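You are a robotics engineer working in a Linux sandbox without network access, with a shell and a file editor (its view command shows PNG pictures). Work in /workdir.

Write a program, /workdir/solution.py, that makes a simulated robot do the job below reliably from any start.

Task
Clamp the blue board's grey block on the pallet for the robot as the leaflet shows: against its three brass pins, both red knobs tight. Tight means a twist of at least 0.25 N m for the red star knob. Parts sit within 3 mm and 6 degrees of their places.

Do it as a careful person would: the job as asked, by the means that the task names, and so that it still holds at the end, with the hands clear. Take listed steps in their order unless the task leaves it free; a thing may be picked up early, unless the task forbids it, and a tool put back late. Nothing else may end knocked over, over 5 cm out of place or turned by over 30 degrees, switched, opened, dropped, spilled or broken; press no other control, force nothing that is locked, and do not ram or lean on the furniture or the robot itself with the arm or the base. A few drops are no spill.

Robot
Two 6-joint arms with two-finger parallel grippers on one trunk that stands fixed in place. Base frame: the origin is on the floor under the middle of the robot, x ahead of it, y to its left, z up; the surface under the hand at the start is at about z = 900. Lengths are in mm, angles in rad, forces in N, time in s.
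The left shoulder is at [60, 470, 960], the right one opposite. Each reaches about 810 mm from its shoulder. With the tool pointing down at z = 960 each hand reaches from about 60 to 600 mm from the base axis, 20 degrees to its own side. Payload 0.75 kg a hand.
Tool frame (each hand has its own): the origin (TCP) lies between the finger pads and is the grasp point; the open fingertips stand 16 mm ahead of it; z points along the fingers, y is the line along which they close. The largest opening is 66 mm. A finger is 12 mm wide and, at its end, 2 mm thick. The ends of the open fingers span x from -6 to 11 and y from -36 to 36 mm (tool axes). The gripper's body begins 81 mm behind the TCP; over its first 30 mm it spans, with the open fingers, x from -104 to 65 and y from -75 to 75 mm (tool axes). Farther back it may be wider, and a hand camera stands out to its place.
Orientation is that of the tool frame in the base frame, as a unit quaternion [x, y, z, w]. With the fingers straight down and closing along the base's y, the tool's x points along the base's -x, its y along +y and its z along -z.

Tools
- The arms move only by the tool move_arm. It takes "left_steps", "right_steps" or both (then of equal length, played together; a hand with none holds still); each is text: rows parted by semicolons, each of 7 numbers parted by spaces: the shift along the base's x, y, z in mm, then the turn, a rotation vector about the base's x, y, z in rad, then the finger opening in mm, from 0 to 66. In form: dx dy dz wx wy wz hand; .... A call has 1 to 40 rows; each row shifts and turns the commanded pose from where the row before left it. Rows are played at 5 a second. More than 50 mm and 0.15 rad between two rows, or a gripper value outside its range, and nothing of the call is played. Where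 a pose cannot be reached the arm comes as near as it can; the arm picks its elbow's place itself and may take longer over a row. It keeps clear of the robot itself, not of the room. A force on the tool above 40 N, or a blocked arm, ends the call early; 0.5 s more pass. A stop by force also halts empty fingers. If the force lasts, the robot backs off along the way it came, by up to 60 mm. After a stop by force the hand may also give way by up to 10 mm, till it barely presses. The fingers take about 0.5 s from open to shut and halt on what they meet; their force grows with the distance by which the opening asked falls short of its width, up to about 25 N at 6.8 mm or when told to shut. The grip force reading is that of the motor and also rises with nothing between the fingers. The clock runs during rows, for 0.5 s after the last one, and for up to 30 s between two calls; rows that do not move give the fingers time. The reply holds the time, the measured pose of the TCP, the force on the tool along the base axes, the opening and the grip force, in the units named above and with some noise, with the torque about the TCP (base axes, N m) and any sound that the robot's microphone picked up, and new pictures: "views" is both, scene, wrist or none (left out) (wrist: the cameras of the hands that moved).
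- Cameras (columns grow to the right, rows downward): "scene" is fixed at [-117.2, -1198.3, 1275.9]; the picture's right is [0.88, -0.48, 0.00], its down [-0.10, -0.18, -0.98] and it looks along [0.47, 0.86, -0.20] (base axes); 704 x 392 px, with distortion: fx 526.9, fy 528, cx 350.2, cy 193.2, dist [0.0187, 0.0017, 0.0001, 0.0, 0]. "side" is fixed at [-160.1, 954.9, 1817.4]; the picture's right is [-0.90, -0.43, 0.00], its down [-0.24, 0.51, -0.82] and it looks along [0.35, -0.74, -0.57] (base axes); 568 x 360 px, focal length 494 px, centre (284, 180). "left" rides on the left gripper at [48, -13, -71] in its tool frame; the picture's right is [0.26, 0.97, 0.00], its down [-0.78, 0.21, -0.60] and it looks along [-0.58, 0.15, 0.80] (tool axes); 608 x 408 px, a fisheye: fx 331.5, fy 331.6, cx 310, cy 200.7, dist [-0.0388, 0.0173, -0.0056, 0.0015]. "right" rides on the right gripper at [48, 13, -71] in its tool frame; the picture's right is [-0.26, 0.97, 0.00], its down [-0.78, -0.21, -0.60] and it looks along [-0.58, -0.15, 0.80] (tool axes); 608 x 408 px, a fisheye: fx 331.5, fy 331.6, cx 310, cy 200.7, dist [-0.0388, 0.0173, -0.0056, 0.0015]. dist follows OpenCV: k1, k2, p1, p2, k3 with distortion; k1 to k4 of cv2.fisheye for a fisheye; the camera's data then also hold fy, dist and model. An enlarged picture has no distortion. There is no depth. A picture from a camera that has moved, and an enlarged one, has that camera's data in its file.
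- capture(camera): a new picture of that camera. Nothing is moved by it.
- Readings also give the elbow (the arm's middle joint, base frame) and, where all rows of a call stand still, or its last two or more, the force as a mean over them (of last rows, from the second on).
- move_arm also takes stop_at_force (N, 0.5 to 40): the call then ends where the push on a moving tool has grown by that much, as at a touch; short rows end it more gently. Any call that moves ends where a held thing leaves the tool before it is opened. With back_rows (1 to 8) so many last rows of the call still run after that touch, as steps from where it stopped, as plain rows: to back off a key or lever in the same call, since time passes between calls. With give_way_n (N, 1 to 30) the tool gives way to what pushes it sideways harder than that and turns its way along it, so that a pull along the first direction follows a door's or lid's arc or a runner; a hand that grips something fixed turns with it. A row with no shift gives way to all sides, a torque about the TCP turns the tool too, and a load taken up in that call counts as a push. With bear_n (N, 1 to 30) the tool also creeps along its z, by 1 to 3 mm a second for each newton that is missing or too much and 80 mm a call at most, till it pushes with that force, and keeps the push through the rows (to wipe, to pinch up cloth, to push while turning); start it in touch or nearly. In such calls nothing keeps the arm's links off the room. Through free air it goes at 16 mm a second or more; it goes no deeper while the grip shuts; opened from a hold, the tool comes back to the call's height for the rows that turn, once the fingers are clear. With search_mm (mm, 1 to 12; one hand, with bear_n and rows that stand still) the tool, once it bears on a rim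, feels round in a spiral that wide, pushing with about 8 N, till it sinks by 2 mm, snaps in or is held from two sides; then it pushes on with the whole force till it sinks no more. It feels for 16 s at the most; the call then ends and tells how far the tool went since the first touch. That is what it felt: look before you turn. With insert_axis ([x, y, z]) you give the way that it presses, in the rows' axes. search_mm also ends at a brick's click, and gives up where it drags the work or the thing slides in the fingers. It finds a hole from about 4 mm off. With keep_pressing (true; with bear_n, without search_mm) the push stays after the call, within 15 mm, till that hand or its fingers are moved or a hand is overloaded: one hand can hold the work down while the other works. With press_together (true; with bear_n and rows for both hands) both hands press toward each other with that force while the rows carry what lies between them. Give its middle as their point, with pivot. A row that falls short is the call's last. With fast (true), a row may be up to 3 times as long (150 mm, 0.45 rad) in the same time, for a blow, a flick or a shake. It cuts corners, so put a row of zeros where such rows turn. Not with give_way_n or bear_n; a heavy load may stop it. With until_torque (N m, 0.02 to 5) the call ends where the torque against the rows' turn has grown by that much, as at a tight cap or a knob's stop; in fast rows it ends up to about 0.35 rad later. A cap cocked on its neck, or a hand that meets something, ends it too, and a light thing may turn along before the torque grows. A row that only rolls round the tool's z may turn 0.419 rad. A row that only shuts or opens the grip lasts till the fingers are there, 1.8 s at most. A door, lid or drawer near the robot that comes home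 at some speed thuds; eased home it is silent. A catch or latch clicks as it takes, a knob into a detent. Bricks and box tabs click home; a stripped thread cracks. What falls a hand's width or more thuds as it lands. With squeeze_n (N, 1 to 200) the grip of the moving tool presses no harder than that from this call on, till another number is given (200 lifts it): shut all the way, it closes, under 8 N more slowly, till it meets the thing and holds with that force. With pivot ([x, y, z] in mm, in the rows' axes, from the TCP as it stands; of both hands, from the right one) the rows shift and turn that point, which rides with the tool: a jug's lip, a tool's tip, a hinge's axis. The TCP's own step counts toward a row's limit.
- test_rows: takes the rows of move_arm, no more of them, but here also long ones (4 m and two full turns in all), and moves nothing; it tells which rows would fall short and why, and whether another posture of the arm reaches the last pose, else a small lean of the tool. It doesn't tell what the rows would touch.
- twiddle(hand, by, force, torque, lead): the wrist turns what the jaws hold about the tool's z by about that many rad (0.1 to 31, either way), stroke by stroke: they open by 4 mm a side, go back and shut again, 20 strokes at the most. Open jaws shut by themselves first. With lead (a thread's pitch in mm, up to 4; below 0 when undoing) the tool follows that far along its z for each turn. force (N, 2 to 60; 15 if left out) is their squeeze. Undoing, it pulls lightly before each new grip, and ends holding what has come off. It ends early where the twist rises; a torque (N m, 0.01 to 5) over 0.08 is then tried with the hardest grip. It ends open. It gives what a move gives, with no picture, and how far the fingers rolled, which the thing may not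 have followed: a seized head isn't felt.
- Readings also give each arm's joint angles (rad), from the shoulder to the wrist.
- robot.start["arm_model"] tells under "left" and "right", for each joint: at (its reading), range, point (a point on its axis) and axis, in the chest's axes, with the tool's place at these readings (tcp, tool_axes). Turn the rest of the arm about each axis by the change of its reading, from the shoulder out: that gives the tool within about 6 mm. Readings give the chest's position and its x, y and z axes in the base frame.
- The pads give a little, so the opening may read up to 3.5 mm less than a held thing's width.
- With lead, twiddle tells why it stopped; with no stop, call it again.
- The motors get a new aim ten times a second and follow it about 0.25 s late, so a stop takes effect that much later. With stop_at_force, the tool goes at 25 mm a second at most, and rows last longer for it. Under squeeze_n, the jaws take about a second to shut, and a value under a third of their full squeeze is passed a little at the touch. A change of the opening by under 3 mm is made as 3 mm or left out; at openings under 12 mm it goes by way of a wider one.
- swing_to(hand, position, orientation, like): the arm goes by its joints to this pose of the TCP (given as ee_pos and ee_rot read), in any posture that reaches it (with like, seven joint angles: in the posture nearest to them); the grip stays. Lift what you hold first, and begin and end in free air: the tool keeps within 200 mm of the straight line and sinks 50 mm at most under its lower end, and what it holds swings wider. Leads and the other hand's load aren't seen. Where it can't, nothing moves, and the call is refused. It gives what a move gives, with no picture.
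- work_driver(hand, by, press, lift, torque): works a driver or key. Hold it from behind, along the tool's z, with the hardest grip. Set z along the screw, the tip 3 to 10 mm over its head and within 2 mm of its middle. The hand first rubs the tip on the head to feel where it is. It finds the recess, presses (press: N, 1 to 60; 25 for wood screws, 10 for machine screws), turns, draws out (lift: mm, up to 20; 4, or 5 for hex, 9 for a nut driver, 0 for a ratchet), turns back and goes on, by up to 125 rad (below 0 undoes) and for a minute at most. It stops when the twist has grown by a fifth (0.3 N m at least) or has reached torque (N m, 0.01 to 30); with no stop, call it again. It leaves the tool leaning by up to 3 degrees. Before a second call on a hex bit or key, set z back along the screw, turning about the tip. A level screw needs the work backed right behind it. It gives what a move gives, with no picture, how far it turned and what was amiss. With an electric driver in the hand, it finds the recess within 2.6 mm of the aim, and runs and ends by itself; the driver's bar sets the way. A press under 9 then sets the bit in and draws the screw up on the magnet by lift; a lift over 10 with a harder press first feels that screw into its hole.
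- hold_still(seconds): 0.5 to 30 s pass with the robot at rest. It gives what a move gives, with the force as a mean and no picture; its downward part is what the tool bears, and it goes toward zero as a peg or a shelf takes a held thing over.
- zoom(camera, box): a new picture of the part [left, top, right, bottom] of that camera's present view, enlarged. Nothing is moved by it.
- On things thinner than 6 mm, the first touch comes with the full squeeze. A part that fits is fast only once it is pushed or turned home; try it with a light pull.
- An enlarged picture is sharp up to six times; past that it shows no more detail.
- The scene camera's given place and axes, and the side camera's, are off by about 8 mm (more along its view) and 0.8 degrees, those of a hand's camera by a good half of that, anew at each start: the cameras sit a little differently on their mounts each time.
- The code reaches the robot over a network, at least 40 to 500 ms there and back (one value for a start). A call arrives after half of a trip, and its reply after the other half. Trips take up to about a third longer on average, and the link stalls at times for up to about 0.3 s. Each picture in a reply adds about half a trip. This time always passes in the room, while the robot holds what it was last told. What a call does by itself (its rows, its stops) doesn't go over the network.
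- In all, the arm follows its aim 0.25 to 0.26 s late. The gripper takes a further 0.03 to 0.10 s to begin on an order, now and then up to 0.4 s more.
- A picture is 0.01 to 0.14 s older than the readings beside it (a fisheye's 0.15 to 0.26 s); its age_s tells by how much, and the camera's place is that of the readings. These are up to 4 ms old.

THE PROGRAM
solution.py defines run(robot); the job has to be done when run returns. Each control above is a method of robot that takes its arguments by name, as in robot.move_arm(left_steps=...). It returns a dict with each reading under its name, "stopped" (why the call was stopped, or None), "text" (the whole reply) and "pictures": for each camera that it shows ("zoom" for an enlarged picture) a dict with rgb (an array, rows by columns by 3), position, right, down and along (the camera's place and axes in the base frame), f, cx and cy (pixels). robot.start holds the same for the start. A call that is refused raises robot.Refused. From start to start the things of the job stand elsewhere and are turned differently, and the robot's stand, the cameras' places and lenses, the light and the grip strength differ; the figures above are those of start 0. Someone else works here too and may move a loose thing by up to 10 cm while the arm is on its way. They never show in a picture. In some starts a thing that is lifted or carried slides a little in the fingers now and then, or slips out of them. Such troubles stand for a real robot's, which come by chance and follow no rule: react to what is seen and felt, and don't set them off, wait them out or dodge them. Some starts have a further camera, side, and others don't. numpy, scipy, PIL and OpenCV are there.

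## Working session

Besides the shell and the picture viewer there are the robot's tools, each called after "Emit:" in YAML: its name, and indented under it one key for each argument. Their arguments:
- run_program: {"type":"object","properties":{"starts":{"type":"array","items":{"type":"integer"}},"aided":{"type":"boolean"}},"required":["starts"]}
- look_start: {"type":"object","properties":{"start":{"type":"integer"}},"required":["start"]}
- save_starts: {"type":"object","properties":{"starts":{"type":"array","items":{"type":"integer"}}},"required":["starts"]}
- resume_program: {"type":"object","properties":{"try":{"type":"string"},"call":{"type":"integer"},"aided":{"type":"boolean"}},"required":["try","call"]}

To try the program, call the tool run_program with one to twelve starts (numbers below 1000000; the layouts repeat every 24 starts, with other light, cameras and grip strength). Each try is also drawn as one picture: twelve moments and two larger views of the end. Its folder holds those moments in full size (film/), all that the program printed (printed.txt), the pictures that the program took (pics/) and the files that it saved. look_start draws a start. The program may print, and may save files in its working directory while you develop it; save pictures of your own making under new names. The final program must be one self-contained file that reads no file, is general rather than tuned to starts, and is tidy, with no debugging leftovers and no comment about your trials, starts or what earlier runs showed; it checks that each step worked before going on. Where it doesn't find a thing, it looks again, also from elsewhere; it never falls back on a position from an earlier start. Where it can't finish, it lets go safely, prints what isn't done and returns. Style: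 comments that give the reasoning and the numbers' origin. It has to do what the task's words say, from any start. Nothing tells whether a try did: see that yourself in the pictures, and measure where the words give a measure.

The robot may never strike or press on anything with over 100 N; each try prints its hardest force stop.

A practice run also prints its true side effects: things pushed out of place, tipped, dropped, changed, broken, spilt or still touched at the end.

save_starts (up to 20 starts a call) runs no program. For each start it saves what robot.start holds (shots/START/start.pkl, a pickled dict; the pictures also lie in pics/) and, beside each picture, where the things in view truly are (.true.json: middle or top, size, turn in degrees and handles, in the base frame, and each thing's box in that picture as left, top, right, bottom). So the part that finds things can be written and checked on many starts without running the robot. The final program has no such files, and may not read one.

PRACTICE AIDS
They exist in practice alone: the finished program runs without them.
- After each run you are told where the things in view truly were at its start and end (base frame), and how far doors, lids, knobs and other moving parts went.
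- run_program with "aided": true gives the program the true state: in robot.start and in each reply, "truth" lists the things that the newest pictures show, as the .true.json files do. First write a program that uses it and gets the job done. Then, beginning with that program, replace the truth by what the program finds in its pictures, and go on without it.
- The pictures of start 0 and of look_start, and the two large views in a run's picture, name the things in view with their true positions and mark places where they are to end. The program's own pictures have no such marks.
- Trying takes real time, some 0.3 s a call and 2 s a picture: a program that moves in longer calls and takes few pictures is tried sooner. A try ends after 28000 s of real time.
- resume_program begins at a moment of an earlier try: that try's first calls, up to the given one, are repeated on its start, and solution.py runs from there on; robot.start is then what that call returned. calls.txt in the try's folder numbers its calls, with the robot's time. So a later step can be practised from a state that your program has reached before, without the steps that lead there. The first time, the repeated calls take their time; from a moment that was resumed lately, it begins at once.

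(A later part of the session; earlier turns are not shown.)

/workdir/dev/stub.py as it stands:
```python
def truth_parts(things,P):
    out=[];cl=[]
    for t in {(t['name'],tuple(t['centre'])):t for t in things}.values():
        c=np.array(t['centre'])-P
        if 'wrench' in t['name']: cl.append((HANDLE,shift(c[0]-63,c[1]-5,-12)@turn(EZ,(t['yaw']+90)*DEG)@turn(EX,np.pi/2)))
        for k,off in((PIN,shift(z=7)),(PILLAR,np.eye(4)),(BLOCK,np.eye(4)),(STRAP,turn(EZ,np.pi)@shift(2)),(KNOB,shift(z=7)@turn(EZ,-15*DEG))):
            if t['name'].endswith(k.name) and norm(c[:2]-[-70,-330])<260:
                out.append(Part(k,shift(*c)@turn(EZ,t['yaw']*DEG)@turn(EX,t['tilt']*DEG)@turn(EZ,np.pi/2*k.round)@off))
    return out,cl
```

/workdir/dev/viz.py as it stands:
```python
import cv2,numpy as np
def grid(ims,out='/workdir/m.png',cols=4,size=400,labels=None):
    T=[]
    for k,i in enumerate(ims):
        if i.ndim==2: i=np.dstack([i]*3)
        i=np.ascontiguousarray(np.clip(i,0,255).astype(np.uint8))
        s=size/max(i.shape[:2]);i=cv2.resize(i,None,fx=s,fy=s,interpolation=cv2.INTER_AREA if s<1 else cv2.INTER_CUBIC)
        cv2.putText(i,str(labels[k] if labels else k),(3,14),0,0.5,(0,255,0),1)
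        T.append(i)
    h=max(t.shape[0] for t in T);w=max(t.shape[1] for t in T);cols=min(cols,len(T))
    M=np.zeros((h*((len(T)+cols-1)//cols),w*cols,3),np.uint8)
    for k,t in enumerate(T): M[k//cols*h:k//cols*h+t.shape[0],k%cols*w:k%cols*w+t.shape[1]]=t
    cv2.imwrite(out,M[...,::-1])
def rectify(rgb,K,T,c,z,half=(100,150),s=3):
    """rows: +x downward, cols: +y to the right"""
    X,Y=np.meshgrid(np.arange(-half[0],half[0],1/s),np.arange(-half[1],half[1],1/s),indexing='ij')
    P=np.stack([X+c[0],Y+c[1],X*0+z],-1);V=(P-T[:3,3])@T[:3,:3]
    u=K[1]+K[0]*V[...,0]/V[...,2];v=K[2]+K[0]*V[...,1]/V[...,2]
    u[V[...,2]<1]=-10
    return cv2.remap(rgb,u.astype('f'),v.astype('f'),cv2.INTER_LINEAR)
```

```bash
cd /workdir; cat src/37_search.py; cat src/50_scene.py
```

```text
# ---------------------------------------------------------------- finding loose things

def sight(cameras, points, near, terrain, blind):
    """How well each camera sees each point: 1 from near, less from afar, 0 if it is hidden."""
    local = apply(inv(cameras), points)
    tangents = local[..., :2] / np.maximum(local[..., 2:], 1)
    u, v = np.moveaxis(np.clip(np.round(20 * tangents) + 20, 0, 40).astype(int), -1, 0)
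    rays = cameras[:, None, :3, 3] - points
    probes = points[:, None] + unit(rays)[:, :, None] * np.arange(8, 100, 10)[:, None]
    free = (probes[..., 2] > terrain.height(probes)).all(2)
    return free * ~blind[u, v] * np.minimum(1.25 * near / norm(rays, axis=2), 1) ** 4


@lru_cache(None)
def stances(thing):
    """The ways for a thing to lie, 15 degrees of yaw apart.

    Each has a line of points under it, its turns as it tips along that line, and for
    each turn the height of its underside over those points.
    """
    found, xs = [], np.arange(-55, 56, 5)
    skin = np.vstack([thing.corners] + [solid.samples[:, :3] for solid in thing.solids])
    for base in np.eye(4), turn(EX, np.pi), turn(EY, np.pi / 2), turn(EX, np.pi / 2):
        tipped = turn(EY, np.arange(-42, 43, 7) * DEG) @ base
        points = apply(tipped, skin)[:, None]
        underside = np.where(np.abs(points[..., 0] - xs[:, None]) <= 2.5, points[..., 2], np.inf).min(2)
        # Lying flat, its ends may touch a wall, which then must not count as being under them.
        underside[6, (xs < 0.85 * points[6, ..., 0].min()) | (xs > 0.85 * points[6, ..., 0].max())] = np.inf
        for yaw in turn(EZ, np.arange(0, 360, 15) * DEG):
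            twins = yaw @ base @ thing.twins
            if all(np.abs(twins - turns[6]).max((1, 2)).min() > 0.01 for _, turns, _ in found):
                found.append((np.outer(xs, yaw[:3, 0]), yaw @ tipped, underside))
    return found


def resting_poses(thing, spots, terrain):
    """For each stance, the poses over those spots in which tipping either way lifts the thing."""
    for below, turns, underside in stances(thing):
        z = (terrain.height(spots[:, None] + below)[:, None] - underside).max(2)
        spot, tip = np.nonzero((z[:, 1:-1] < z[:, :-2]) & (z[:, 1:-1] < z[:, 2:]))
        yield shift(*spots[spot, :2].T, z[spot, tip + 1]) @ turns[tip + 1]


@lru_cache(None)
def aspects(thing):
    """28 edge samples of a thing (place, tangent) for each 15 degrees of latitude and longitude."""
    table = np.zeros((13, 24, 56, 3), np.float32)
    for down, around in np.ndindex(13, 24):
        samples = thing.edges(apply(turn(EZ, 15 * around * DEG) @ turn(EY, 15 * down * DEG), 280 * EZ))
        table[down, around] = samples[np.arange(28) * len(samples) // 28, :6].reshape(56, 3)
    return table


class EdgeMap:
    """For 12 directions, each pixel's distance from an edge that no known thing explains."""

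    def __init__(self, view, known):
        self.view = view
        slopes = np.array([cv2.Sobel(view.image, cv2.CV_32F, *way) for way in ((1, 0), (0, 1))])
        channel = (slopes ** 2).sum(0).argmax(2)[None, ..., None]
        dx, dy = np.take_along_axis(slopes, channel, 3)[..., 0] * np.sqrt(150 / (view.image.mean(2) + 40))
        edges = cv2.Canny(dx.astype(np.int16), dy.astype(np.int16), 16, 30, L2gradient=True)
        for shape, T in known:
            samples = view.edges(shape, T, [thing for thing in known if thing[1] is not T])
            ends = [view.pixels(apply(T, samples[:, :3] + way * samples[:, 3:6])) for way in (-3, 3)]
            cv2.polylines(edges, list(np.stack(ends, 1).round().astype(np.int32)), False, 0, 3)
        heading = np.arctan2(dx, -dy)
        sorted_edges = [edges * (np.cos(2 * (heading - k * np.pi / 12)) > 0.75) for k in range(12)]
        self.distances = np.array([cv2.distanceTransform(~mask, cv2.DIST_L2, 3) for mask in sorted_edges])
        self.distances[:, [0, -1]] = self.distances[:, :, [0, -1]] = 99

    def score(self, thing, poses, slack):
        """For each pose, the share of the thing's outline that has an edge within slack mm."""
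        own = (inv(self.view.T) @ poses).astype(np.float32)
        eyes = unit(inv(own)[:, :3, 3])
        down, around = np.round(np.array([np.arccos(eyes[:, 2]), yaw_of(eyes)]) * 12 / np.pi).astype(int)
        samples = aspects(thing)[down, around % 24] @ own[:, :3, :3].swapaxes(1, 2)
        (x, y, z), (dx, dy, dz) = (samples[:, ::2] + own[:, None, :3, 3]).T, samples[:, 1::2].T
        k = np.round(np.arctan2(dy * z - y * dz, dx * z - x * dz) * (12 / np.pi)).astype(int) % 12
        scale = self.view.f / np.maximum(z, 1)
        u, v = (np.clip(offset * scale + float(centre + 0.5), 0, size - 1).astype(int)
                for offset, centre, size in zip((x, y), self.view.centre, self.view.size))
        return np.maximum(1 - self.distances[k, v, u] / (1 + slack * scale), 0).mean(0)


def candidates(thing, spots, views, known, seats, count):
    """Fits of a thing that rests over one of the spots or in one of the seats, the best first.

    All resting poses are scored roughly; the best are polished, and count of these are fitted.
    """
    terrain, maps = Terrain(known), [EdgeMap(view, known) for view in views]
    tint, least = thing.colour

    def nearness(middles):
        """Each view's weight: 1 up to 250 mm, none beyond 500, where a pin is a few pixels wide."""
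        ranges = np.array([norm(middles - view.T[:3, 3], axis=1) for view in views])
        weights = [view.open(middles) for view in views] * np.minimum(250 / ranges, 1) ** 2
        return weights * (weights > 0.25)

    def tinted(poses):
        shares = np.array([view.share(poses[:, :3, 3], tint) for view in views])
        return poses[(nearness(poses[:, :3, 3]) * (shares - least)).sum(0) > 0]

    def score(poses, slack):
        total, weights = np.zeros(len(poses)), nearness(poses[:, :3, 3])
        for edge_map, weight, shown in zip(maps, weights, weights > 0):
            total[shown] += weight[shown] * edge_map.score(thing, poses[shown], slack)
        # A single view cannot tell near from far, so it counts for less than several.
        return total / (weights.sum(0) + 0.5)

    batches = [tinted(batch) if tint.any() else batch for batch in resting_poses(thing, spots, terrain)]
    batches.append(np.reshape(seats, (-1, 4, 4)))
    poses, scores = np.vstack(batches), np.concatenate([score(batch, 6) for batch in batches])
    random, fits = np.random.default_rng(0), []
    while len(fits) < count + 20 and scores.max(initial=0) > 0.15:
        T = poses[scores.argmax()]
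        off = norm(poses[:, :3, 3] - T[:3, 3], axis=1)
        scores[off < 35] *= 0.93  # so that one busy patch does not take up the whole list
        near = np.flatnonzero((off < 9) & (np.abs(poses[:, 2, 3] - T[2, 3]) < 3))
        alike = np.einsum("aij,bij->ab", poses[near, :3, :3], (T @ thing.twins)[:, :3, :3]).max(1) > 2.7
        scores[near[alike]] = 0
        for size in 1, 0.7, 0.5, 0.3:
            twists = size * random.normal(size=(120, 6)) * [2.5, 2.5, 0.7, 0, 0, 0.08]
            if 0.02 < abs(T[2, 2]) < 0.999:
                twists[:, 2:5] = size * random.normal(size=(120, 3)) * [2, 0.07, 0.07]
            tries = np.vstack([[T], nudge(T, twists)])
            marks = score(tries, 4 * size)
            T = tries[marks.argmax()]
        fits.append((marks.max(), T))
    fits = [Fit(thing, T, resting_doubt(thing, T), views, known, (5, 3, 3))
            for _, T in sorted(fits, key=lambda fit: -fit[0])[:count]]
    return sorted(fits, key=lambda fit: -fit.merit)


def resting_doubt(thing, T):
    """The covariance of a resting thing's pose: what it rests on fixes its height and tilt."""
    flat = np.abs(T[2, :3]).max() > 0.999 and not (thing.round and abs(T[2, 2]) < 0.9)
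    tip = 0.01 if flat else 0.04
    spin, axes = (0.001, T[:3, :3]) if thing.round else (0.04, np.eye(3))
    cov = spread([1, 1, 1, tip, tip, spin], axes)
    cov[:3, :3] = np.diag(np.square([1.5, 1.5, 0.5 if flat else 1]))
    return cov
# ---------------------------------------------------------------- what the robot knows

class Part:
    """A thing that has been found: its kind, its pose and its state in the job."""

    def __init__(self, kind, T):
        self.kind, self.T = kind, T
        self.held = None  # its pose in the tool frame, while a hand holds it
        self.width = None  # between the fingers that hold it
        self.goal = None  # its place on the pallet, once it is seen to be there
        self.tight = False  # for a knob


class Scene:
    """The arms, the things found so far, and the ways to look at them."""

    def __init__(self, robot):
        self.calibration = Calibration()
        self.arms = [Arm(robot, name, self.calibration) for name in ("left", "right")]
        self.out = list(self.arms)  # the arms that are not parked
        self.random = np.random.default_rng(0)
        self.fixtures, self.parts, self.clutter = {}, [], []
        self.surveyed = False
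        self.misfits = {}  # for each fixture: the views in a row that it did not fit
        self.last_seen = {}  # for a kind of which a part is lost: points where it was

    def missing(self, kind):
        return len(kind.goals if kind in KINDS else [kind]) - sum(p.kind is kind for p in self.parts)

    def things(self, *without):
        """The shapes and poses of all that was found and is not in a hand."""
        return ([(shape, place(None)) for shape, place in self.fixtures.items() if shape not in without]
                + [(p.kind, p.T) for p in self.parts if p.held is None and p not in without])

    def terrain(self, *without):
        """What the hands keep clear of. A part balanced on its peg falls at a touch: it gets 6 mm more."""
        def balanced(kind, T):
            return abs(T[2, 2]) > 0.95 and min(norm((self.holes(kind) - T)[:, :3, 3], axis=1), default=0) > 7

        unseen = [(UNSEEN, np.eye(4))] * (not self.surveyed or any(map(self.missing, KINDS)))
        berths = [(kind, shift(*aside) @ T) for kind, T in self.things(*without) if balanced(kind, T)
                  for aside in circle(6, 4, n=6)]
        return Terrain(self.things(*without) + self.clutter + unseen + berths)

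    def park(self, arm):
        """Take the hand high up before its own shoulder, where it is clear of the work and the other arm."""
        if arm in self.out:
            beside = shift(*arm.shoulder + [230, 0, 200]) @ turn(EY, np.pi)
            arm.travel(arm.joints(beside), arm.opening, self.terrain())
            self.out.remove(arm)

    def go(self, arm, posture, opening=66):
        """Go to a posture, or over it, and look. Only one arm at a time is over the work."""
        for other in self.arms:
            if other is not arm:
                self.park(other)
        self.out = [arm]
        arm.travel(posture, opening, self.terrain())
        return self.look(arm)

    def viewpoint(self, arm, points, near, earlier=(), without=()):
        """The posture whose picture adds most to the earlier views of the points, and how much."""
        # Random cameras that look at one of the points, from up to 1 rad off the vertical.
        a, b, c, d = self.random.random((4, 4000))
        cameras = (pose(p=self.random.choice(points, len(a))) @ turn(EZ, 2 * np.pi * a)
                   @ turn(EY, np.sqrt(b)) @ shift(z=near * (0.9 + 1.3 * c ** 2))
                   @ turn(EY, np.pi) @ turn(EZ, 2 * np.pi * d) @ turn(EX, -0.2))
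        tools = cameras @ inv(self.calibration.errors(arm)[2])
        q = arm.solve(tools)
        picks = np.flatnonzero((arm.slack(q) > 0) & (tools[:, 2, 2] < -0.6))[:300]
        picks = picks[self.terrain().headroom(tools[picks], arm.outline(66), arm.STRAY)[0] > arm.SAG]
        if not len(picks):
            return None, 0
        cameras, q = cameras[picks], q[picks]
        terrain = Terrain(self.things(*without))
        worth = sight(cameras, points, near, terrain, arm.blind)
        rays = unit(cameras[:, None, :3, 3] - points)
        for view in earlier:
            # A second view is worth half, and only if it comes from 30 degrees away.
            apart = norm(rays - unit(view.T[:3, 3] - points), axis=2)
            had = sight(view.T[None], points, near, terrain, view.arm.blind)
            worth *= 1 - had * (1 - np.minimum(apart, 0.5))
        worth = worth.mean(1)
        best = np.argmax(worth * (1 - 0.06 * np.abs(q - arm.posture).max(1)))
        return q[best], worth[best]

    def view(self, arm, *window):
        view = View(arm.picture(*window), np.eye(4))
        view.arm, view.posture, view.fingers = arm, arm.posture, hand_shape(arm.width, True)
        view.number = TRACE["n"] = TRACE["n"] + 1  #DBG
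        keep("view", arm=arm.name, q=arm.posture, width=arm.width, pic=view.picture, n=view.number)  #DBG
        return self.placed(view)

    def placed(self, view):
        """The view, with its camera where the calibration now puts it."""
        view.T = view.arm.camera(view.posture)
        view.hand = [(view.fingers, view.arm.tool_at(view.posture))]
        return view

    def look(self, arm):
        """Take a wide picture, and learn from it where its camera truly is."""
        view = self.view(arm)
        self.calibration.loosen(arm, 0.001)
        for shape, place in self.fixtures.items():
            others = self.things(shape) + arm.carried()
            if self.shows(view, shape, place(None), others):
                self.misfits[shape] += 1
                settled = self.calibration.cov
                for slide in 0, 4, 20:
                    self.calibration.unsettle(shape, self.arms, slide)
                    if self.register(view, shape, place, others):
                        self.misfits[shape] = 0
                        break
                    self.calibration.cov = settled
                # One view may be spoilt by a shadow or a glare; three running are not.
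                if self.misfits[shape] == 3:
                    self.surveyed = False
                    raise Setback(f"the {shape.name} is not where it was")
        keep("look", n=view.number, T=view.T, tool=arm.tool, state=self.calibration.state, cov=self.calibration.cov, parts=[(p.kind.name, p.T if p.held is None else arm.tool @ p.held) for p in self.parts])  #DBG
        return view

    def look_at(self, points, near, earlier=(), without=(), arms=None):
        """Look at points from a new side, with the arm that sees them best."""
        offers = [(*self.viewpoint(arm, points, near, earlier, without), arm)
                  for arm in arms or self.arms]
        posture, _, arm = max(offers, key=lambda offer: offer[1] * (4 + (offer[2] in self.out)))
        if posture is None:
            raise Setback("no place to look from")
        return self.go(arm, posture)

    @staticmethod
    def shows(view, shape, T, others=()):
        """Whether a fixture can be fitted. From afar the view is so flat that wrong fits look good too."""
        return norm(T[:3, 3] - view.T[:3, 3]) < 520 and len(view.edges(shape, T, others)) >= 70

    def register(self, view, shape, place, others, least=50):
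        """Fit a fixture, and correct the calibration by the fit."""
        def relation(state):
            return inv(view.arm.camera(view.posture, state)) @ place(state)

        if not self.shows(view, shape, place(None), others):
            return False
        T, _, prior = self.calibration.expect(relation)
        # The encoders' steps of 1.5 mrad blur each single view.
        prior = prior + spread([0.3] * 3 + [0.001] * 3)
        own = view.from_camera(others)
        vague = np.trace(prior[:3, :3]) > 16
        fit = (best_fit(shape, T, prior, [own], (), 9, (70, 50, 30, 16, 9, 5, 3)) if vague
               else Fit(shape, T, prior, [own], (), (9, 5, 3)))
        # A wide search finds chance fits more easily, the more so on few edges.
        good = fit.seen >= least and fit.support > 0.4 + vague * 20 / fit.seen
        say("   reg", view.number, shape.name, vague, fit.seen, fit.support, gap(inv(T), inv(fit.T)) * [1, 1, 1, 57, 57, 57])  #DBG
        if good:
            self.calibration.learn(relation, fit.T, prior, fit.cov)
            self.placed(view)
        return good

    def register_fingers(self, arm, views):
        """Learn the camera's seat from the open fingers, seen against all those backgrounds."""
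        def relation(state):
            return inv(self.calibration.errors(arm, state)[2])

        T, _, prior = self.calibration.expect(relation)
        own = [view.from_camera() for view in views]
        for view in own:
            view.hand = []
        fit = best_fit(views[0].fingers, T, prior, own, (), 30, (24, 14, 9, 5, 3))
        say("fingers", arm.name, fit.seen, fit.support, gap(T, fit.T) * [1, 1, 1, 57, 57, 57], np.diag(prior)[:3] ** 0.5)  #DBG
        if fit.support < 0.5:
            raise Setback(f"the {arm.name} camera does not show its fingers")
        self.calibration.learn(relation, fit.T, prior, fit.cov)

    def spot_fixtures(self, view):
        """Try yellow stripes for the pallet, then blue patches for the board.

        The stripe is 250 by 14 and the board 300 by 190, but either may be partly hidden.
        Returns points on those that did not fit, which are worth a better look.
        """
        calibration, hints = self.calibration, []
        across = turn(EZ, -np.pi / 2)
        if PALLET not in self.fixtures:
            for T, length, width in list(view.patches(YELLOW, 0.25, 0)):
                if 60 < length < 330 and width < 40:
                    T, before = T @ across @ shift(55), calibration.state.copy()
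                    calibration.state = calibration.centred_on(T, self.arms)
                    if self.register(self.placed(view), PALLET, lambda _: np.eye(4), self.things(), 250):
                        self.fixtures[PALLET] = lambda _: np.eye(4)
                        self.clutter = [(BEHIND, np.eye(4))]
                        return self.spot_fixtures(view)
                    calibration.state = before
                    self.placed(view)
                    hints.append(apply(T, PALLET.marks[1][:, :3]))
        elif BOARD not in self.fixtures:
            for T, length, width in list(view.patches(BLUE, 0.2, BOARD_TOP)):
                if 60 < width and length < 450:
                    T = T @ across
                    calibration.state[:3] = *T[:2, 3], yaw_of(T[:, 0])
                    if length > 250 and self.register(view, BOARD, calibration.board, (), 200):
                        self.fixtures[BOARD] = calibration.board
                        break
                    hints.append(apply(T, BOARD.marks[0][::4, :3]))
        return hints

    def find_fixtures(self):
        """Look over the bench within the arms' reach, from above all that may stand on it."""
        self.calibration.reset()
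        self.misfits = {PALLET: 0, BOARD: 0}
        self.fixtures, self.clutter = {}, [(UNSEEN, shift(1040, 0, 200))]
        self.parts = [part for part in self.parts if part.goal is not None]  # these go with the pallet
        bench = np.mgrid[350:620:30, -400:401:30, 900:901].reshape(3, -1).T
        views, hints = [], []
        for _ in range(16):
            hinted = bool(hints)
            points = hints.pop(0) if hinted else apply(self.calibration.errors(self.arms[0])[0], bench)
            views.append(self.look_at(points + 25 * EZ, 300, () if hinted else [*map(self.placed, views)]))
            known = len(self.fixtures)
            fresh = self.spot_fixtures(views[-1])
            if BOARD in self.fixtures:
                return
            if not hinted or len(self.fixtures) > known:
                hints = fresh
        raise Setback("the pallet and the board were not found")

    def ground(self, border, step):
        """A grid over the fixtures and a border round them. The bench ends just before the board."""
        front = apply(self.calibration.board(), SLAB.corners)[:, 0].min() - 60
        grid = np.mgrid[int(front):300:step, -800:801:step, 5:6].reshape(3, -1).T.astype(float)
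        return grid[np.any([shape.distance(apply(inv(place(None)), grid)) < border
                            for shape, place in self.fixtures.items()], 0)
                    & (BEHIND.distance(grid) > 0)]

    def survey(self):
        """Find the fixtures, and calibrate both arms on views that cover them; return the views."""
        self.find_fixtures()
        views = []
        for arm in sorted(self.arms, key=lambda arm: arm not in self.out):
            own = []
            for _ in range(5):
                own.append(self.look_at(self.ground(55, 25), 230, views + own, arms=[arm]))
            self.register_fingers(arm, own)
            views += own
        keep("survey", n=[v.number for v in views], state=self.calibration.state, cov=self.calibration.cov)  #DBG
        for shape, place in self.fixtures.items():
            fit = Fit(shape, place(None), spread([0.5] * 3 + [0.002] * 3),
                      [*map(self.placed, views)], self.things(shape), (3,))
            say("SURVEY", shape.name, fit.seen, fit.merit)  #DBG
            if fit.merit < 0.28:  # no better than chance
                raise Setback(f"the views of the {shape.name} do not agree")
        return views

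    def refit(self, part, views):
        """Fit a resting part near where it should be; tell whether it is there."""
        kind, doubt = part.kind, resting_doubt(part.kind, part.T)
        wider = doubt + spread([4, 4, 0, 0, 0, 0.08])
        fit = nearby_fit(kind, part.T, doubt, wider, views, self.things(part))
        say("   refit", [v.number for v in views], kind.name, fit.seen, fit.merit, gap(part.T, fit.T) * [1, 1, 1, 57, 57, 57])  #DBG
        keep("fit", n=views[-1].number, cam=views[-1].T, tool=views[-1].hand[0][1], kind=kind.name, T=fit.T, T0=part.T)  #DBG
        if fit.merit > 0.33:
            part.T = fit.T
        return fit.merit > 0.33

    def lose(self, part, reason, places):
        self.parts.remove(part)
        self.last_seen[part.kind] = np.atleast_2d(places)
        raise Setback(f"a {part.kind.name} {reason}")

    def confirm(self, part):
        """Look at a part from two sides; if it is not there, it is lost."""
        views = []
        for _ in range(2):
            views.append(self.look_at(apply(part.T, part.kind.points[::3]), 170, views, [part]))
        if not self.refit(part, views):
            self.lose(part, "is not where it was", part.T[:3, 3])

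    def doubted(self, view):
        """The parts that a view should show plainly but does not."""
        doubted = []
        for part in self.parts:
            if part.held is None and part.kind in KINDS and norm(part.T[:3, 3] - view.T[:3, 3]) < 350:
                doubt = resting_doubt(part.kind, part.T)
                fit = Fit(part.kind, part.T, doubt, [view], self.things(part), (6, 4, 3))
                whole = len(part.kind.edges(apply(inv(part.T), view.T[:3, 3])))
                if fit.seen > 0.6 * whole and fit.support < 0.22:
                    say("   DOUBT", view.number, part.kind.name, part.T[:3, 3], fit.seen, fit.support)  #DBG
                    doubted.append(part)
        return doubted

    def holes(self, kind):
        """The poses of a pin or a pillar in the holes of the board and of the pallet."""
        if kind not in (PIN, PILLAR):
            return np.zeros((0, 4, 4))
        mouths = [self.calibration.board() @ shift(*hole) for hole in BOARD_HOLES]
        mouths += [shift(*hole) for hole in PIN_HOLES + PILLAR_HOLES]
        return mouths @ shift(z=kind.foot - kind.entry)

    def search(self, kind, spots, views, count=10):
        """Take in the missing things of a kind that the views show; return the doubtful fits."""
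        def vacant(fit):
            core = apply(fit.T, 0.6 * kind.points)
            return (all(p.kind.distance(apply(inv(p.T), core)).min() > 0 for p in self.parts)
                    and all(shape.distance(apply(inv(T), core)).mean() > 0 for shape, T in self.things()))

        def sure(fit):
            """About half of a thing's edges show; chance matches under a third, if there are two views."""
            one_view = len(kind.edges(apply(inv(fit.T), views[-1].T[:3, 3])))
            return fit.merit > 0.38 and fit.seen > 1.2 * one_view

        seats = [*self.holes(kind), *shift(z=5) @ self.holes(kind)] or (kind.goals if kind in KINDS else [])
        if kind is KNOB:
            seats = [T @ shift(z=z) @ KNOB_SPINS for T in seats for z in (1, 4, 7)]
        while before := self.missing(kind):
            fits = candidates(kind, spots, views, self.things(), seats, count)
            say("search", kind.name, len(spots), len(views), *[f"{f.merit:.2f}@{f.T[:3, 3].round()}" for f in fits[:4]])  #DBG
            for fit in fits:
                if self.missing(kind) and sure(fit) and vacant(fit):
                    self.parts.append(Part(kind, fit.T))
            if self.missing(kind) == before:
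                return [fit for fit in fits if fit.merit > 0.22 and vacant(fit)]
        return []

    def seek(self, kind, spots, views, rounds):
        """Search those spots; while a part is missing, add views of them and of what is doubtful."""
        doubtful, examined = self.search(kind, spots, views, 30) if views else [], []
        for _ in range(rounds):
            if not self.missing(kind):
                return
            targets = [(self.random.choice(spots, 200), 220)] * 3
            for fit in doubtful:
                if all(norm(gap(fit.T, T)[:3]) > 25 for T in examined):
                    examined.append(fit.T)
                    targets[:1] = [(apply(fit.T, kind.points[::3]), 180)] * 2
                    break
            for points, near in targets:
                views.append(self.look_at(points, near, views))
            doubtful = self.search(kind, spots, views, 30)

    def take_stock(self):
        """Find the parts on and round the board: the plainest first, since each explains edges away."""
        views, spots = self.survey(), self.ground(150, 4)
        off = BOARD.distance(apply(inv(self.calibration.board()), spots))
        for kind in KNOB, STRAP, BLOCK:
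            self.search(kind, spots[off < 20], views)
        for thing in HANDLE, TIN:
            self.search(thing, spots[off > 20][::3], views)
        for kind in KNOB, STRAP, BLOCK, PIN, PILLAR:
            self.search(kind, spots[off < 125], views)
        self.surveyed = True
        for kind in filter(self.missing, KINDS[::-1]):
            self.seek(kind, spots, views, 2)

    def find_lost(self):
        """Look for missing parts: first round where they were last, then all over."""
        for kind in filter(self.missing, KINDS):
            spots, views = self.ground(190, 4), []
            if kind in self.last_seen:  # the task says that a thing may be moved by 100 mm
                off = norm(spots[:, None, :2] - self.last_seen.pop(kind)[:, :2], axis=2).min(1)
                self.seek(kind, spots[off < off.min() + 120], views, 2)
            self.seek(kind, spots, views, 4)
            if self.missing(kind):
                raise Setback(f"a {kind.name} is nowhere to be seen")
```

```bash
cd /workdir; tail -12 runs/026_start52/log.txt; echo; tail -12 runs/026_start55/log.txt; ls -la --time-style=full-iso runs/026_start5[25] runs/026_start5[0134]/log.txt; cat dev/e9.py; cat dev/dims.py
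```

```text
  37.4    reg 6 pallet False 421 0.79 [-0.04 -0.87 -0.34  0.02 -0.02  0.02]
  37.4 fingers left 345 0.90 [ 0.47 -0.2   0.24  0.11  0.1  -0.19] [0.45 0.72 1.71]
  37.4 ODD {"left joints allow a turn about the tool's z of": [2.967, -2.967]}
  45.0 ODD {"right joints allow a turn about the tool's z of": [2.269, -3.665]}
  48.9    reg 7 board True 185 0.80 [15.05 -2.43  3.97 -1.18  1.75 -1.12]
  48.9 ODD {"right joints allow a turn about the tool's z of": [0.175, -5.76]}
  56.5    reg 8 board True 293 0.77 [-7.88 -1.29 -2.27  0.05  0.3   0.3 ]
  56.5 ODD {"right joints allow a turn about the tool's z of": [0.175, -5.76]}
  61.2    reg 9 board False 232 0.78 [ 4.78  0.52 -0.64 -0.39  0.6   0.06]
  61.2 ODD {"right joints allow a turn about the tool's z of": [0.698, -5.236]}
  65.2    reg 10 pallet True 108 0.95 [-1.71  0.05 -1.11 -0.1   0.38 -0.01]
  65.2    reg 10 board False 254 0.87 [-0.22  0.22  0.65 -0.02  0.02  0.04]

  62.3    reg 10 board False 321 0.83 [ 2.22  1.33  0.17 -0.09 -0.05  0.04]
  62.3 ODD {"right joints allow a turn about the tool's z of": [4.712, -1.222]}
  67.3    reg 11 board False 171 0.92 [ 1.78 -1.1  -0.37 -0.11 -0.03 -0.1 ]
  67.3 fingers right 350 0.87 [-0.66 -0.66 -0.23  0.12 -0.18  0.26] [0.66 0.65 1.75]
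  67.3 SURVEY pallet 1723 0.69
  67.3 SURVEY board 2350 0.67
  67.3 search knob 4873 10 0.65@[  -6. -361.   18.] 0.64@[  -6. -361.   18.] 0.62@[  -7. -441.   18.] 0.25@[  -7. -360.   18.]
  67.3 search strap 4873 10 0.68@[-132. -413.    9.] 0.64@[ -71. -414.    9.] 0.63@[ -71. -414.    9.] 0.45@[-131. -436.    8.]
  67.3 search block 4873 10 0.69@[ -69. -256.   27.] 0.68@[ -69. -256.   27.] 0.67@[ -69. -256.   27.] 0.41@[ -71. -259.   26.]
  67.3 search handle 5430 10 0.66@[  75. -327.  -11.] 0.65@[  75. -327.  -11.] 0.65@[  75. -327.  -10.] 0.55@[  75. -337.  -10.]
  67.3 search tin 5430 10 0.56@[ 131. -441.   -0.] 0.55@[ 131. -441.   -0.] 0.20@[ 112. -441.   18.] 0.17@[-208. -485.   23.]
  67.3 search pin 12608 10 0.55@[-184. -250.    1.] 0.55@[-184. -298.    2.] 0.55@[-184. -250.    1.] 0.54@[-168. -161.    1.]
-rw-r--r-- 1 agent agent 103916 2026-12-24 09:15:03.300613555 +0000 runs/026_start50/log.txt
-rw-r--r-- 1 agent agent 101283 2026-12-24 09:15:45.863932636 +0000 runs/026_start51/log.txt
-rw-r--r-- 1 agent agent 105020 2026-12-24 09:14:23.135651537 +0000 runs/026_start53/log.txt
-rw-r--r-- 1 agent agent  73478 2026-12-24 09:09:10.063665597 +0000 runs/026_start54/log.txt

runs/026_start52:
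total 15108
drwxr-xr-x  4 agent agent     4096 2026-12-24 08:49:11.823719408 +0000 .
drwxr-xr-x 93 agent agent     4096 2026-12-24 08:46:38.143726310 +0000 ..
-rw-r--r--  1 agent agent      366 1970-01-01 00:00:00.000000000 +0000 calls.txt
drwxr-xr-x  2 agent agent     4096 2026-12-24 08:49:11.503719423 +0000 film
-rw-r--r--  1 agent agent  1141777 1970-01-01 00:00:00.000000000 +0000 film.png
-rw-r--r--  1 agent agent     2085 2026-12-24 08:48:57.063720071 +0000 log.txt
drwxr-xr-x  2 agent agent     4096 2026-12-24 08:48:54.940326375 +0000 pics
-rw-r--r--  1 agent agent        0 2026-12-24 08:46:37.639285683 +0000 printed.txt
-rw-r--r--  1 agent agent   105359 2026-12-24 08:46:37.230495355 +0000 solution.py
-rw-r--r--  1 agent agent 14188610 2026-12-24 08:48:57.143720067 +0000 trace.pkl

runs/026_start55:
total 16244
drwxr-xr-x  4 agent agent     4096 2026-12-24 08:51:26.227713372 +0000 .
drwxr-xr-x 93 agent agent     4096 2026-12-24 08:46:38.143726310 +0000 ..
-rw-r--r--  1 agent agent      400 1970-01-01 00:00:00.000000000 +0000 calls.txt
drwxr-xr-x  2 agent agent     4096 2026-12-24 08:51:25.903713387 +0000 film
-rw-r--r--  1 agent agent  1173598 1970-01-01 00:00:00.000000000 +0000 film.png
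-rw-r--r--  1 agent agent     3231 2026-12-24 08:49:52.151717597 +0000 log.txt
drwxr-xr-x  2 agent agent     4096 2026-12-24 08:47:14.099457714 +0000 pics
-rw-r--r--  1 agent agent        0 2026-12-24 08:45:22.435305645 +0000 printed.txt
-rw-r--r--  1 agent agent   105359 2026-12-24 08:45:22.040518728 +0000 solution.py
-rw-r--r--  1 agent agent 15325879 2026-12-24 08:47:21.819724348 +0000 trace.pkl
main=run
def run(robot):
    TRACE['on']=True;keep('start',start=robot.start)
    known=set(robot.start)|{'truth'}
    class Spy:
        start=robot.start
        def __getattr__(s,k): return getattr(robot,k)
        def move_arm(s,**k):
            r=robot.move_arm(**k)
            odd={k:v for k,v in r.items() if k not in known and 'mean' not in k}
            if odd: say('ODD',str(odd)[:200])
            return r
        def zoom(s,**k):
            r=robot.zoom(**k)
            if r.get('truth'): keep('truth',things=[t for t in r['truth'] if any(n in t['name'] for n in('pin','block','pillar','strap','knob','pallet','board'))])
            return r
    main(Spy())
import sys;sys.path[:0]=['/workdir','/workdir/dev']
from lib import *
from viz import grid
np.set_printoptions(linewidth=220,suppress=True,precision=2)
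def campose(c):
    u,_,vt=np.linalg.svd(np.array([c['right'],c['down'],c['along']]).T)
    return pose(u@vt,c['position'])
def draw(v,items,others=(),im=None,crop=False):
    im=v.rgb.copy() if im is None else im;U=[]
    for shape,T in items:
        E=v.edges(shape,T,others)
        if not len(E): continue
        u,n,J=v.project(E,T);o,w=v.match(u,n,E[:,9:],np.full(len(E),3));U.append(u)
        for p,g in zip(u,(w>.3)&(np.abs(o)<1.2)):
            cv2.circle(im,tuple(np.round(p*4).astype(int).tolist()),4,(0,255,0) if g else (255,0,255),-1,shift=2)
    if crop and U:
        u=np.vstack(U);c=(u.min(0)+u.max(0))/2;h=int(np.ptp(u,axis=0).max()/2+25)
        im=cv2.getRectSubPix(im,(2*h,2*h),tuple(np.round(c)+.5))
    return im
def refine(make,D,cases,reps=4,sig=2,reach=(6,4,3,3,3,3,3,3)):
    """cases: list of dict(T, prior, views, arg)"""
    keys=list(D);D=dict(D)
    for rep in range(reps):
        A=np.eye(len(keys))/sig**2;b=np.zeros(len(keys));cache={};sup=[]
        for c in cases:
            rows=[]
            for v,arg in zip(c['views'],c.get('args') or [None]*len(c['views'])):
                if arg not in cache: cache[arg]=[make(type('o',(),d),arg) for d in [D]+[{**D,k:D[k]+1e-4} for k in keys]]
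                S=cache[arg];T=c['T'];Es=[v.edges(s,T,c.get('others',())) for s in S]
                if len(set(map(len,Es)))>1 or not len(Es[0]): continue
                u,n,J=v.project(Es[0],T);o,w=v.match(u,n,Es[0][:,9:],np.full(len(u),reach[rep]))
                Jd=np.array([((v.pixels(apply(T,e[:,:3]))-u)*n).sum(1)/1e-4 for e in Es[1:]]).T
                rows.append((J,Jd,o,w))
            c['lin']=None
            if not rows: continue
            J,Jd,o,w=(np.concatenate(x) for x in zip(*rows));sup.append(np.mean(w*(np.abs(o)<1.2)));w=w/(1+(o/(.4*reach[rep]))**2)**2
            W=np.linalg.inv(c['prior']);c.setdefault('T0',c['T'])
            Hc=np.linalg.inv(J.T@(J*w[:,None])+W);B=J.T@(Jd*w[:,None]);gc=J.T@(w*o)-W@gap(c['T0'],c['T'])
            A+=Jd.T@(Jd*w[:,None])-B.T@Hc@B;b+=Jd.T@(w*o)-B.T@Hc@gc;c['lin']=Hc,B,gc
        dx=np.linalg.solve(A,b);D={k:D[k]+dx[i] for i,k in enumerate(keys)}
        for c in cases:
            if c['lin']: Hc,B,gc=c['lin'];c['T']=nudge(c['T'],Hc@(gc-B@dx))
    print(round(np.mean(sup),2),{k:round(float(x),2) for k,x in D.items()})
    return D
import glob,json,os
def load(run,s):
    L=[]
    with open(glob.glob(f'/workdir/runs/{int(run):03d}_*start{s}/trace.pkl')[0],'rb') as f:
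        while True:
            try: L.append(pickle.load(f))
            except Exception: return L
class FR:
    def __init__(s,st): s.start=st
def feed(S,l):
    a=S.arms[l['arm']=='right'];a.read=a.forward(l['q']);a.width=l['width'];a.picture=lambda *w:l['pic'];return a
exec(open('/workdir/dev/stub.py').read())
PP={0:(460,20),1:(460,120),2:(510,170),3:(460,120),4:(460,220),5:(460,120),6:(460,320),7:(510,270),8:(460,220),9:(560,20),10:(510,270),11:(460,70)}
def surveyed(s,run=None):
    L=load(run or (9 if s in(0,4) else 12),s);S=Job(FR(L[0]['start']))
    S.fixtures={PALLET:lambda _:np.eye(4),BOARD:S.calibration.board};S.clutter=[(BEHIND,np.eye(4))]
    sv=[l for l in L if l['tag']=='survey']
    if sv: ns=sv[0]['n'];sv=sv[0]
    elif run and run>12:
        t=float([l for l in open(glob.glob(f'/workdir/runs/{run:03d}_*start{s}/log.txt')[0]) if 'SURVEY' in l][0].split()[0])
        lk=[l for l in L if l['tag']=='look' and l['t']<=t+.05];ns=[l['n'] for l in lk[-10:]];sv=[l for l in L if l['tag']=='look' and l['t']>t+.05][0]
    else:
        n=[l for l in L if l['tag']=='fit'][0]['n'];ns=range(n-9,n+1);sv=[l for l in L if l['tag']=='look' and l['n']==n+1][0]
    S.calibration.state,S.calibration.cov=sv['state'],sv['cov'];V=[]
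    for l in L:
        if l['tag']=='view' and l['n'] in ns: V.append(S.view(feed(S,l)));V[-1].number=l['n']
    tr=[]
    if s%24<12:
        th=[t for f in glob.glob(f'/workdir/shots/{s%24}/pics/*.true.json') for t in json.load(open(f))['things']]
        tr=truth_parts(th,np.r_[PP[s%24],924])[0]
    return S,V,tr
```

```bash
cd /workdir; cat src/30_vision.py src/35_terrain.py; cat build.py
```

```text
# ---------------------------------------------------------------- fitting shapes to pictures

class View:
    """An enlarged (so undistorted) picture, its camera's pose and what blocks its sight."""

    def __init__(self, picture, T):
        self.rgb, self.T = picture["rgb"], T
        self.f, self.centre = picture["f"], np.array([picture["cx"], picture["cy"]])
        self.image = cv2.GaussianBlur(self.rgb.astype(np.float32), (0, 0), 0.9)
        self.size = np.array(self.rgb.shape[1::-1])
        self.hand = []
        self.picture = picture  #DBG

    def from_camera(self, others=()):
        """The same view in its camera's frame, with the others blocking its sight too."""
        view = copy(self)
        view.T = np.eye(4)
        view.hand = [(shape, inv(self.T) @ T) for shape, T in [*self.hand, *others]]
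        return view

    def pixels(self, points):
        v = (points - self.T[:3, 3]) @ self.T[:3, :3]
        return self.centre + self.f * v[..., :2] / np.maximum(v[..., 2:], 1)

    def inside(self, pixels):
        return ((pixels > 3) & (pixels < self.size - 4)).all(-1)

    def on_level(self, pixels, z):
        """Where the rays through these pixels meet the level z."""
        rays = np.c_[(pixels - self.centre) / self.f, np.ones(len(pixels))] @ self.T[:3, :3].T
        return self.T[:3, 3] + rays * (z - self.T[2, 3]) / np.minimum(rays[:, 2:], -0.01)

    def patches(self, tint, least, z):
        """Patches of a tint as oblongs on the level z: pose (x lengthwise), length and width."""
        mask = (self.image @ tint > least * (self.image.mean(2) + 30)).astype(np.uint8)
        mask = cv2.morphologyEx(mask, cv2.MORPH_CLOSE, np.ones((3, 3)))
        outlines = cv2.findContours(mask, cv2.RETR_EXTERNAL, cv2.CHAIN_APPROX_SIMPLE)[0]
        for outline in sorted(outlines, key=cv2.contourArea, reverse=True)[:6]:
            corners = self.on_level(outline[:, 0], z)[:, :2].astype(np.float32)
            middle, sides, angle = cv2.minAreaRect(corners)
            angle += 90 * (sides[0] < sides[1])
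            yield shift(*middle, z) @ turn(EZ, angle % 180 * DEG), max(sides), min(sides)

    def open(self, points):
        """A quick test of many points: which are in the picture and not behind a finger."""
        tangents = (self.pixels(points) - self.centre) / self.f
        return ~self.arm.blind[tuple(np.clip(np.round(20 * tangents) + 20, 0, 40).astype(int).T)]

    def share(self, points, tint):
        """How strong a tint is at those points, against their brightness."""
        u, v = np.clip(self.pixels(points), 0, self.size - 1).astype(int).T
        return self.image[v, u] @ tint / (self.image[v, u].mean(1) + 30)

    def clear(self, points, others=()):
        """Which points are in the picture, behind neither the hand nor the others."""
        free = self.inside(self.pixels(points))
        for shape, T in [*self.hand, *others]:
            back = inv(T)
            free &= ~shape.hides(apply(back, self.T[:3, 3]), apply(back, points), 0.6)
        return free

    def edges(self, shape, T, others=()):
        """The edge samples of a shape at T that this view shows."""
        samples = shape.edges(apply(inv(T), self.T[:3, 3]))
        points = apply(T, samples[:, :3])
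        # Drawn 2 mm toward the camera, so that a thing isn't hidden by what it stands on.
        return samples[self.clear(points + 2 * unit(self.T[:3, 3] - points), others)]

    def project(self, samples, T):
        """Pixels and outward normals of edge samples, and how a twist of T moves them outward."""
        points = apply(T, samples[:, :3])
        rays = points - self.T[:3, 3]
        planes = np.cross(rays, samples[:, 3:6] @ T[:3, :3].T)
        planes *= np.where((planes * (samples[:, 6:9] @ T[:3, :3].T)).sum(1) < 0, -1, 1)[:, None]
        planes /= norm(planes @ self.T[:3, :2], axis=1, keepdims=True) + 1e-9
        rate = planes * self.f / (rays @ self.T[:3, 2])[:, None]
        return (self.pixels(points), planes @ self.T[:3, :2],
                np.hstack([rate, np.cross(points - T[:3, 3], rate)]))

    def colours(self, pixels):
        p = pixels.astype(np.float32)
        return cv2.remap(self.image, p[..., 0], p[..., 1], cv2.INTER_LINEAR,
                         borderMode=cv2.BORDER_REPLICATE)

    def match(self, pixels, normals, tints, reach):
        """How far out along each normal the likeliest edge lies, and its weight (0 to 1)."""
        k = np.arange(-int(reach.max()) - 2, int(reach.max()) + 3)
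        track = pixels[:, None] + normals[:, None] * k[:, None]
        aside = normals[:, None, ::-1] * [1.5, -1.5]
        left, right = self.colours(track + aside), self.colours(track - aside)
        profile = (left + right + self.colours(track)) / 3
        fall = profile[:, :-2] - profile[:, 2:]
        # Square roots, so that a step in the dark counts for more than the same in the bright.
        gain = np.sqrt(150 / (profile[:, 1:-1].mean(2) + 40))
        step = gain * np.where(tints.any(1)[:, None], (fall * tints[:, None]).sum(2),
                               norm(fall, axis=2) / 1.7)
        a, b, c, k = step[:, :-2], step[:, 1:-1], step[:, 2:], k[2:-2]
        # An edge that crosses the expected one at more than about 30 degrees is another's.
        aligned = norm((left - right)[:, 2:-2], axis=2) < 0.9 * norm(fall[:, 1:-1], axis=2)
        peak = (b >= a) & (b > c) & aligned & (np.abs(k) <= reach[:, None])
        merit = peak * np.sqrt(np.clip(b, 0, 60)) * np.exp(-0.8 * (k / reach[:, None]) ** 2)
        best = np.arange(len(pixels)), merit.argmax(1)
        a, b, c = a[best], b[best], c[best]
        offset = k[best[1]] + np.clip(0.5 * (a - c) / np.minimum(a - 2 * b + c, -1e-6), -0.5, 0.5)
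        # Steps of up to 3 grey levels are grain.
        return offset, np.clip((b - 3) / 6, 0, 1) * (merit[best] > 0)


class Fit:
    """The pose near T that lays a shape's edges on the pictures' edges.

    prior is the covariance of T. The results: T, its covariance cov, the number
    of edge samples in sight (seen) and the share of them that found an edge (support).
    Each round looks for edges within its reach, in pixels; 1.2 is what blur and grain leave.
    """

    def __init__(self, shape, T, prior, views, others=(), reaches=(14, 9, 6, 4, 3), begin=None):
        start, stiffness = T, np.linalg.inv(prior)
        self.T = T if begin is None else begin
        self.cov, self.seen, self.support = prior, 0, 0.0
        for reach in reaches:
            found = []
            for view in views:
                samples = view.edges(shape, self.T, others)
                if reach > 25:  # From so far off, only coloured edges can be told from others.
                    samples = samples[np.ptp(samples[:, 9:], axis=1) > 0]
                if len(samples):
                    pixels, normals, J = view.project(samples, self.T)
                    doubt = np.sqrt(((J @ prior) * J).sum(1))
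                    found.append((J, *view.match(pixels, normals, samples[:, 9:],
                                                 np.minimum(3 + 3 * doubt, reach))))
            if not found:
                self.seen, self.support = 0, 0.0
                continue
            J, offset, weight = (np.concatenate(column) for column in zip(*found))
            moved, step = gap(start, self.T), np.zeros(6)
            for _ in range(4):
                w = weight / (1 + ((offset - J @ step) / (0.4 * reach)) ** 2) ** 2
                self.cov = np.linalg.inv(J.T @ (J * w[:, None]) + stiffness)
                step = self.cov @ (J.T @ (w * offset) - stiffness @ moved)
            self.T = nudge(self.T, step)
            self.seen = len(J)
            self.support = np.mean(weight * (np.abs(offset - J @ step) < 1.2))

    @property
    def merit(self):
        """The support, marked down where little of the shape is in sight."""
        return self.support * self.seen / (self.seen + 25)


def best_fit(shape, T, prior, views, others=(), tries=4, reaches=(14, 9, 6, 4, 3)):
    """The best of several fits, begun at poses drawn from the prior and then close round the best."""
    random, begin = np.random.default_rng(0), T
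    for far, askew, reaches in (15, 0.3, reaches), (8, 0.015, reaches[-4:]):
        scatter = np.linalg.inv(np.linalg.inv(prior) + np.linalg.inv(spread([far] * 3 + [askew] * 3)))
        twists = random.normal(size=(tries, 6)) @ np.linalg.cholesky(scatter).T
        best = max((Fit(shape, T, prior, views, others, reaches, start)
                    for start in [begin, *nudge(begin, twists[1:])]), key=lambda fit: fit.merit)
        begin = best.T
    return best


def nearby_fit(shape, T, prior, wider, views, others):
    """The fit within a prior or, if that is poor and the other clearly better, within a wider one."""
    fit = best_fit(shape, T, prior, views, others, 5, (24, 14, 9, 5, 3))
    other = best_fit(shape, T, wider, views, others, 25, (24, 14, 9, 5, 3)) if fit.merit < 0.5 else fit
    return other if other.merit > fit.merit + 0.08 else fit
# ---------------------------------------------------------------- keeping clear

class Terrain:
    """The height of what stands on the bench, on a 1 mm grid. The hands come from above."""

    LOW, SIZE = np.array([-500, -900]), np.array([1300, 1800])

    def __init__(self, things):
        self.maps = {0: np.full(self.SIZE, BENCH, np.float32)}
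        for shape, T in things:
            for solid in shape.solids:
                self.add(solid, T)

    def add(self, solid, T):
        """Over each cell, the faces that look up bound the solid from above, the others from below."""
        corners = self.cells(apply(T, solid.corners))
        window = tuple(slice(cells.min(), cells.max() + 1) for cells in corners)
        grid = np.moveaxis(np.mgrid[window], 0, -1) + self.LOW
        normals = solid.normals @ T[:3, :3].T
        up = np.where(np.abs(normals[:, 2]) < 1e-6, 1e-6, normals[:, 2])
        bound = (solid.offsets + normals @ T[:3, 3] - grid @ normals[:, :2].T) / up
        top, bottom = bound[..., up > 0].min(-1), bound[..., up < 0].max(-1)
        heights = self.maps[0][window]
        heights[:] = np.maximum(heights, np.where(top >= bottom, top, BENCH))

    def cells(self, points):
        return tuple(np.clip(points[..., i] + (0.5 - self.LOW[i]), 0, self.SIZE[i] - 1).astype(int)
                     for i in (0, 1))

    def height(self, points, radius=0):
        """The greatest height within that radius of each point."""
        if radius not in self.maps:
            disc = cv2.getStructuringElement(cv2.MORPH_ELLIPSE, (2 * radius + 1,) * 2)
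            self.maps[radius] = cv2.dilate(self.maps[0], disc)
        return self.maps[radius][self.cells(points)]

    def headroom(self, poses, points, *radii):
        """For each radius and pose: how far the points stay above all within that radius."""
        room = np.zeros((len(radii), len(poses)))
        for first in range(0, len(poses), 100):
            placed = apply(poses[first:first + 100], points)
            for row, radius in zip(room, radii):
                row[first:first + 100] = (placed[..., 2] - self.height(placed, radius)).min(1)
        return room
import sys,glob
final='final' in sys.argv
s=''
for f in sorted(glob.glob('/workdir/src/*.py')):
    s+=open(f).read().rstrip('\n')+'\n\n\n'
s=s.rstrip('\n')+'\n'
if final: s=''.join(l for l in s.splitlines(True) if not l.rstrip().endswith('#DBG'))
else:
    s+='\n\n'+open('/workdir/dev/trace.py').read()
    open('/workdir/lib.py','w').write(s)
    for a in sys.argv[1:]: s+='\n\n'+open(a).read()
open('/workdir/solution.py','w').write(s)
```

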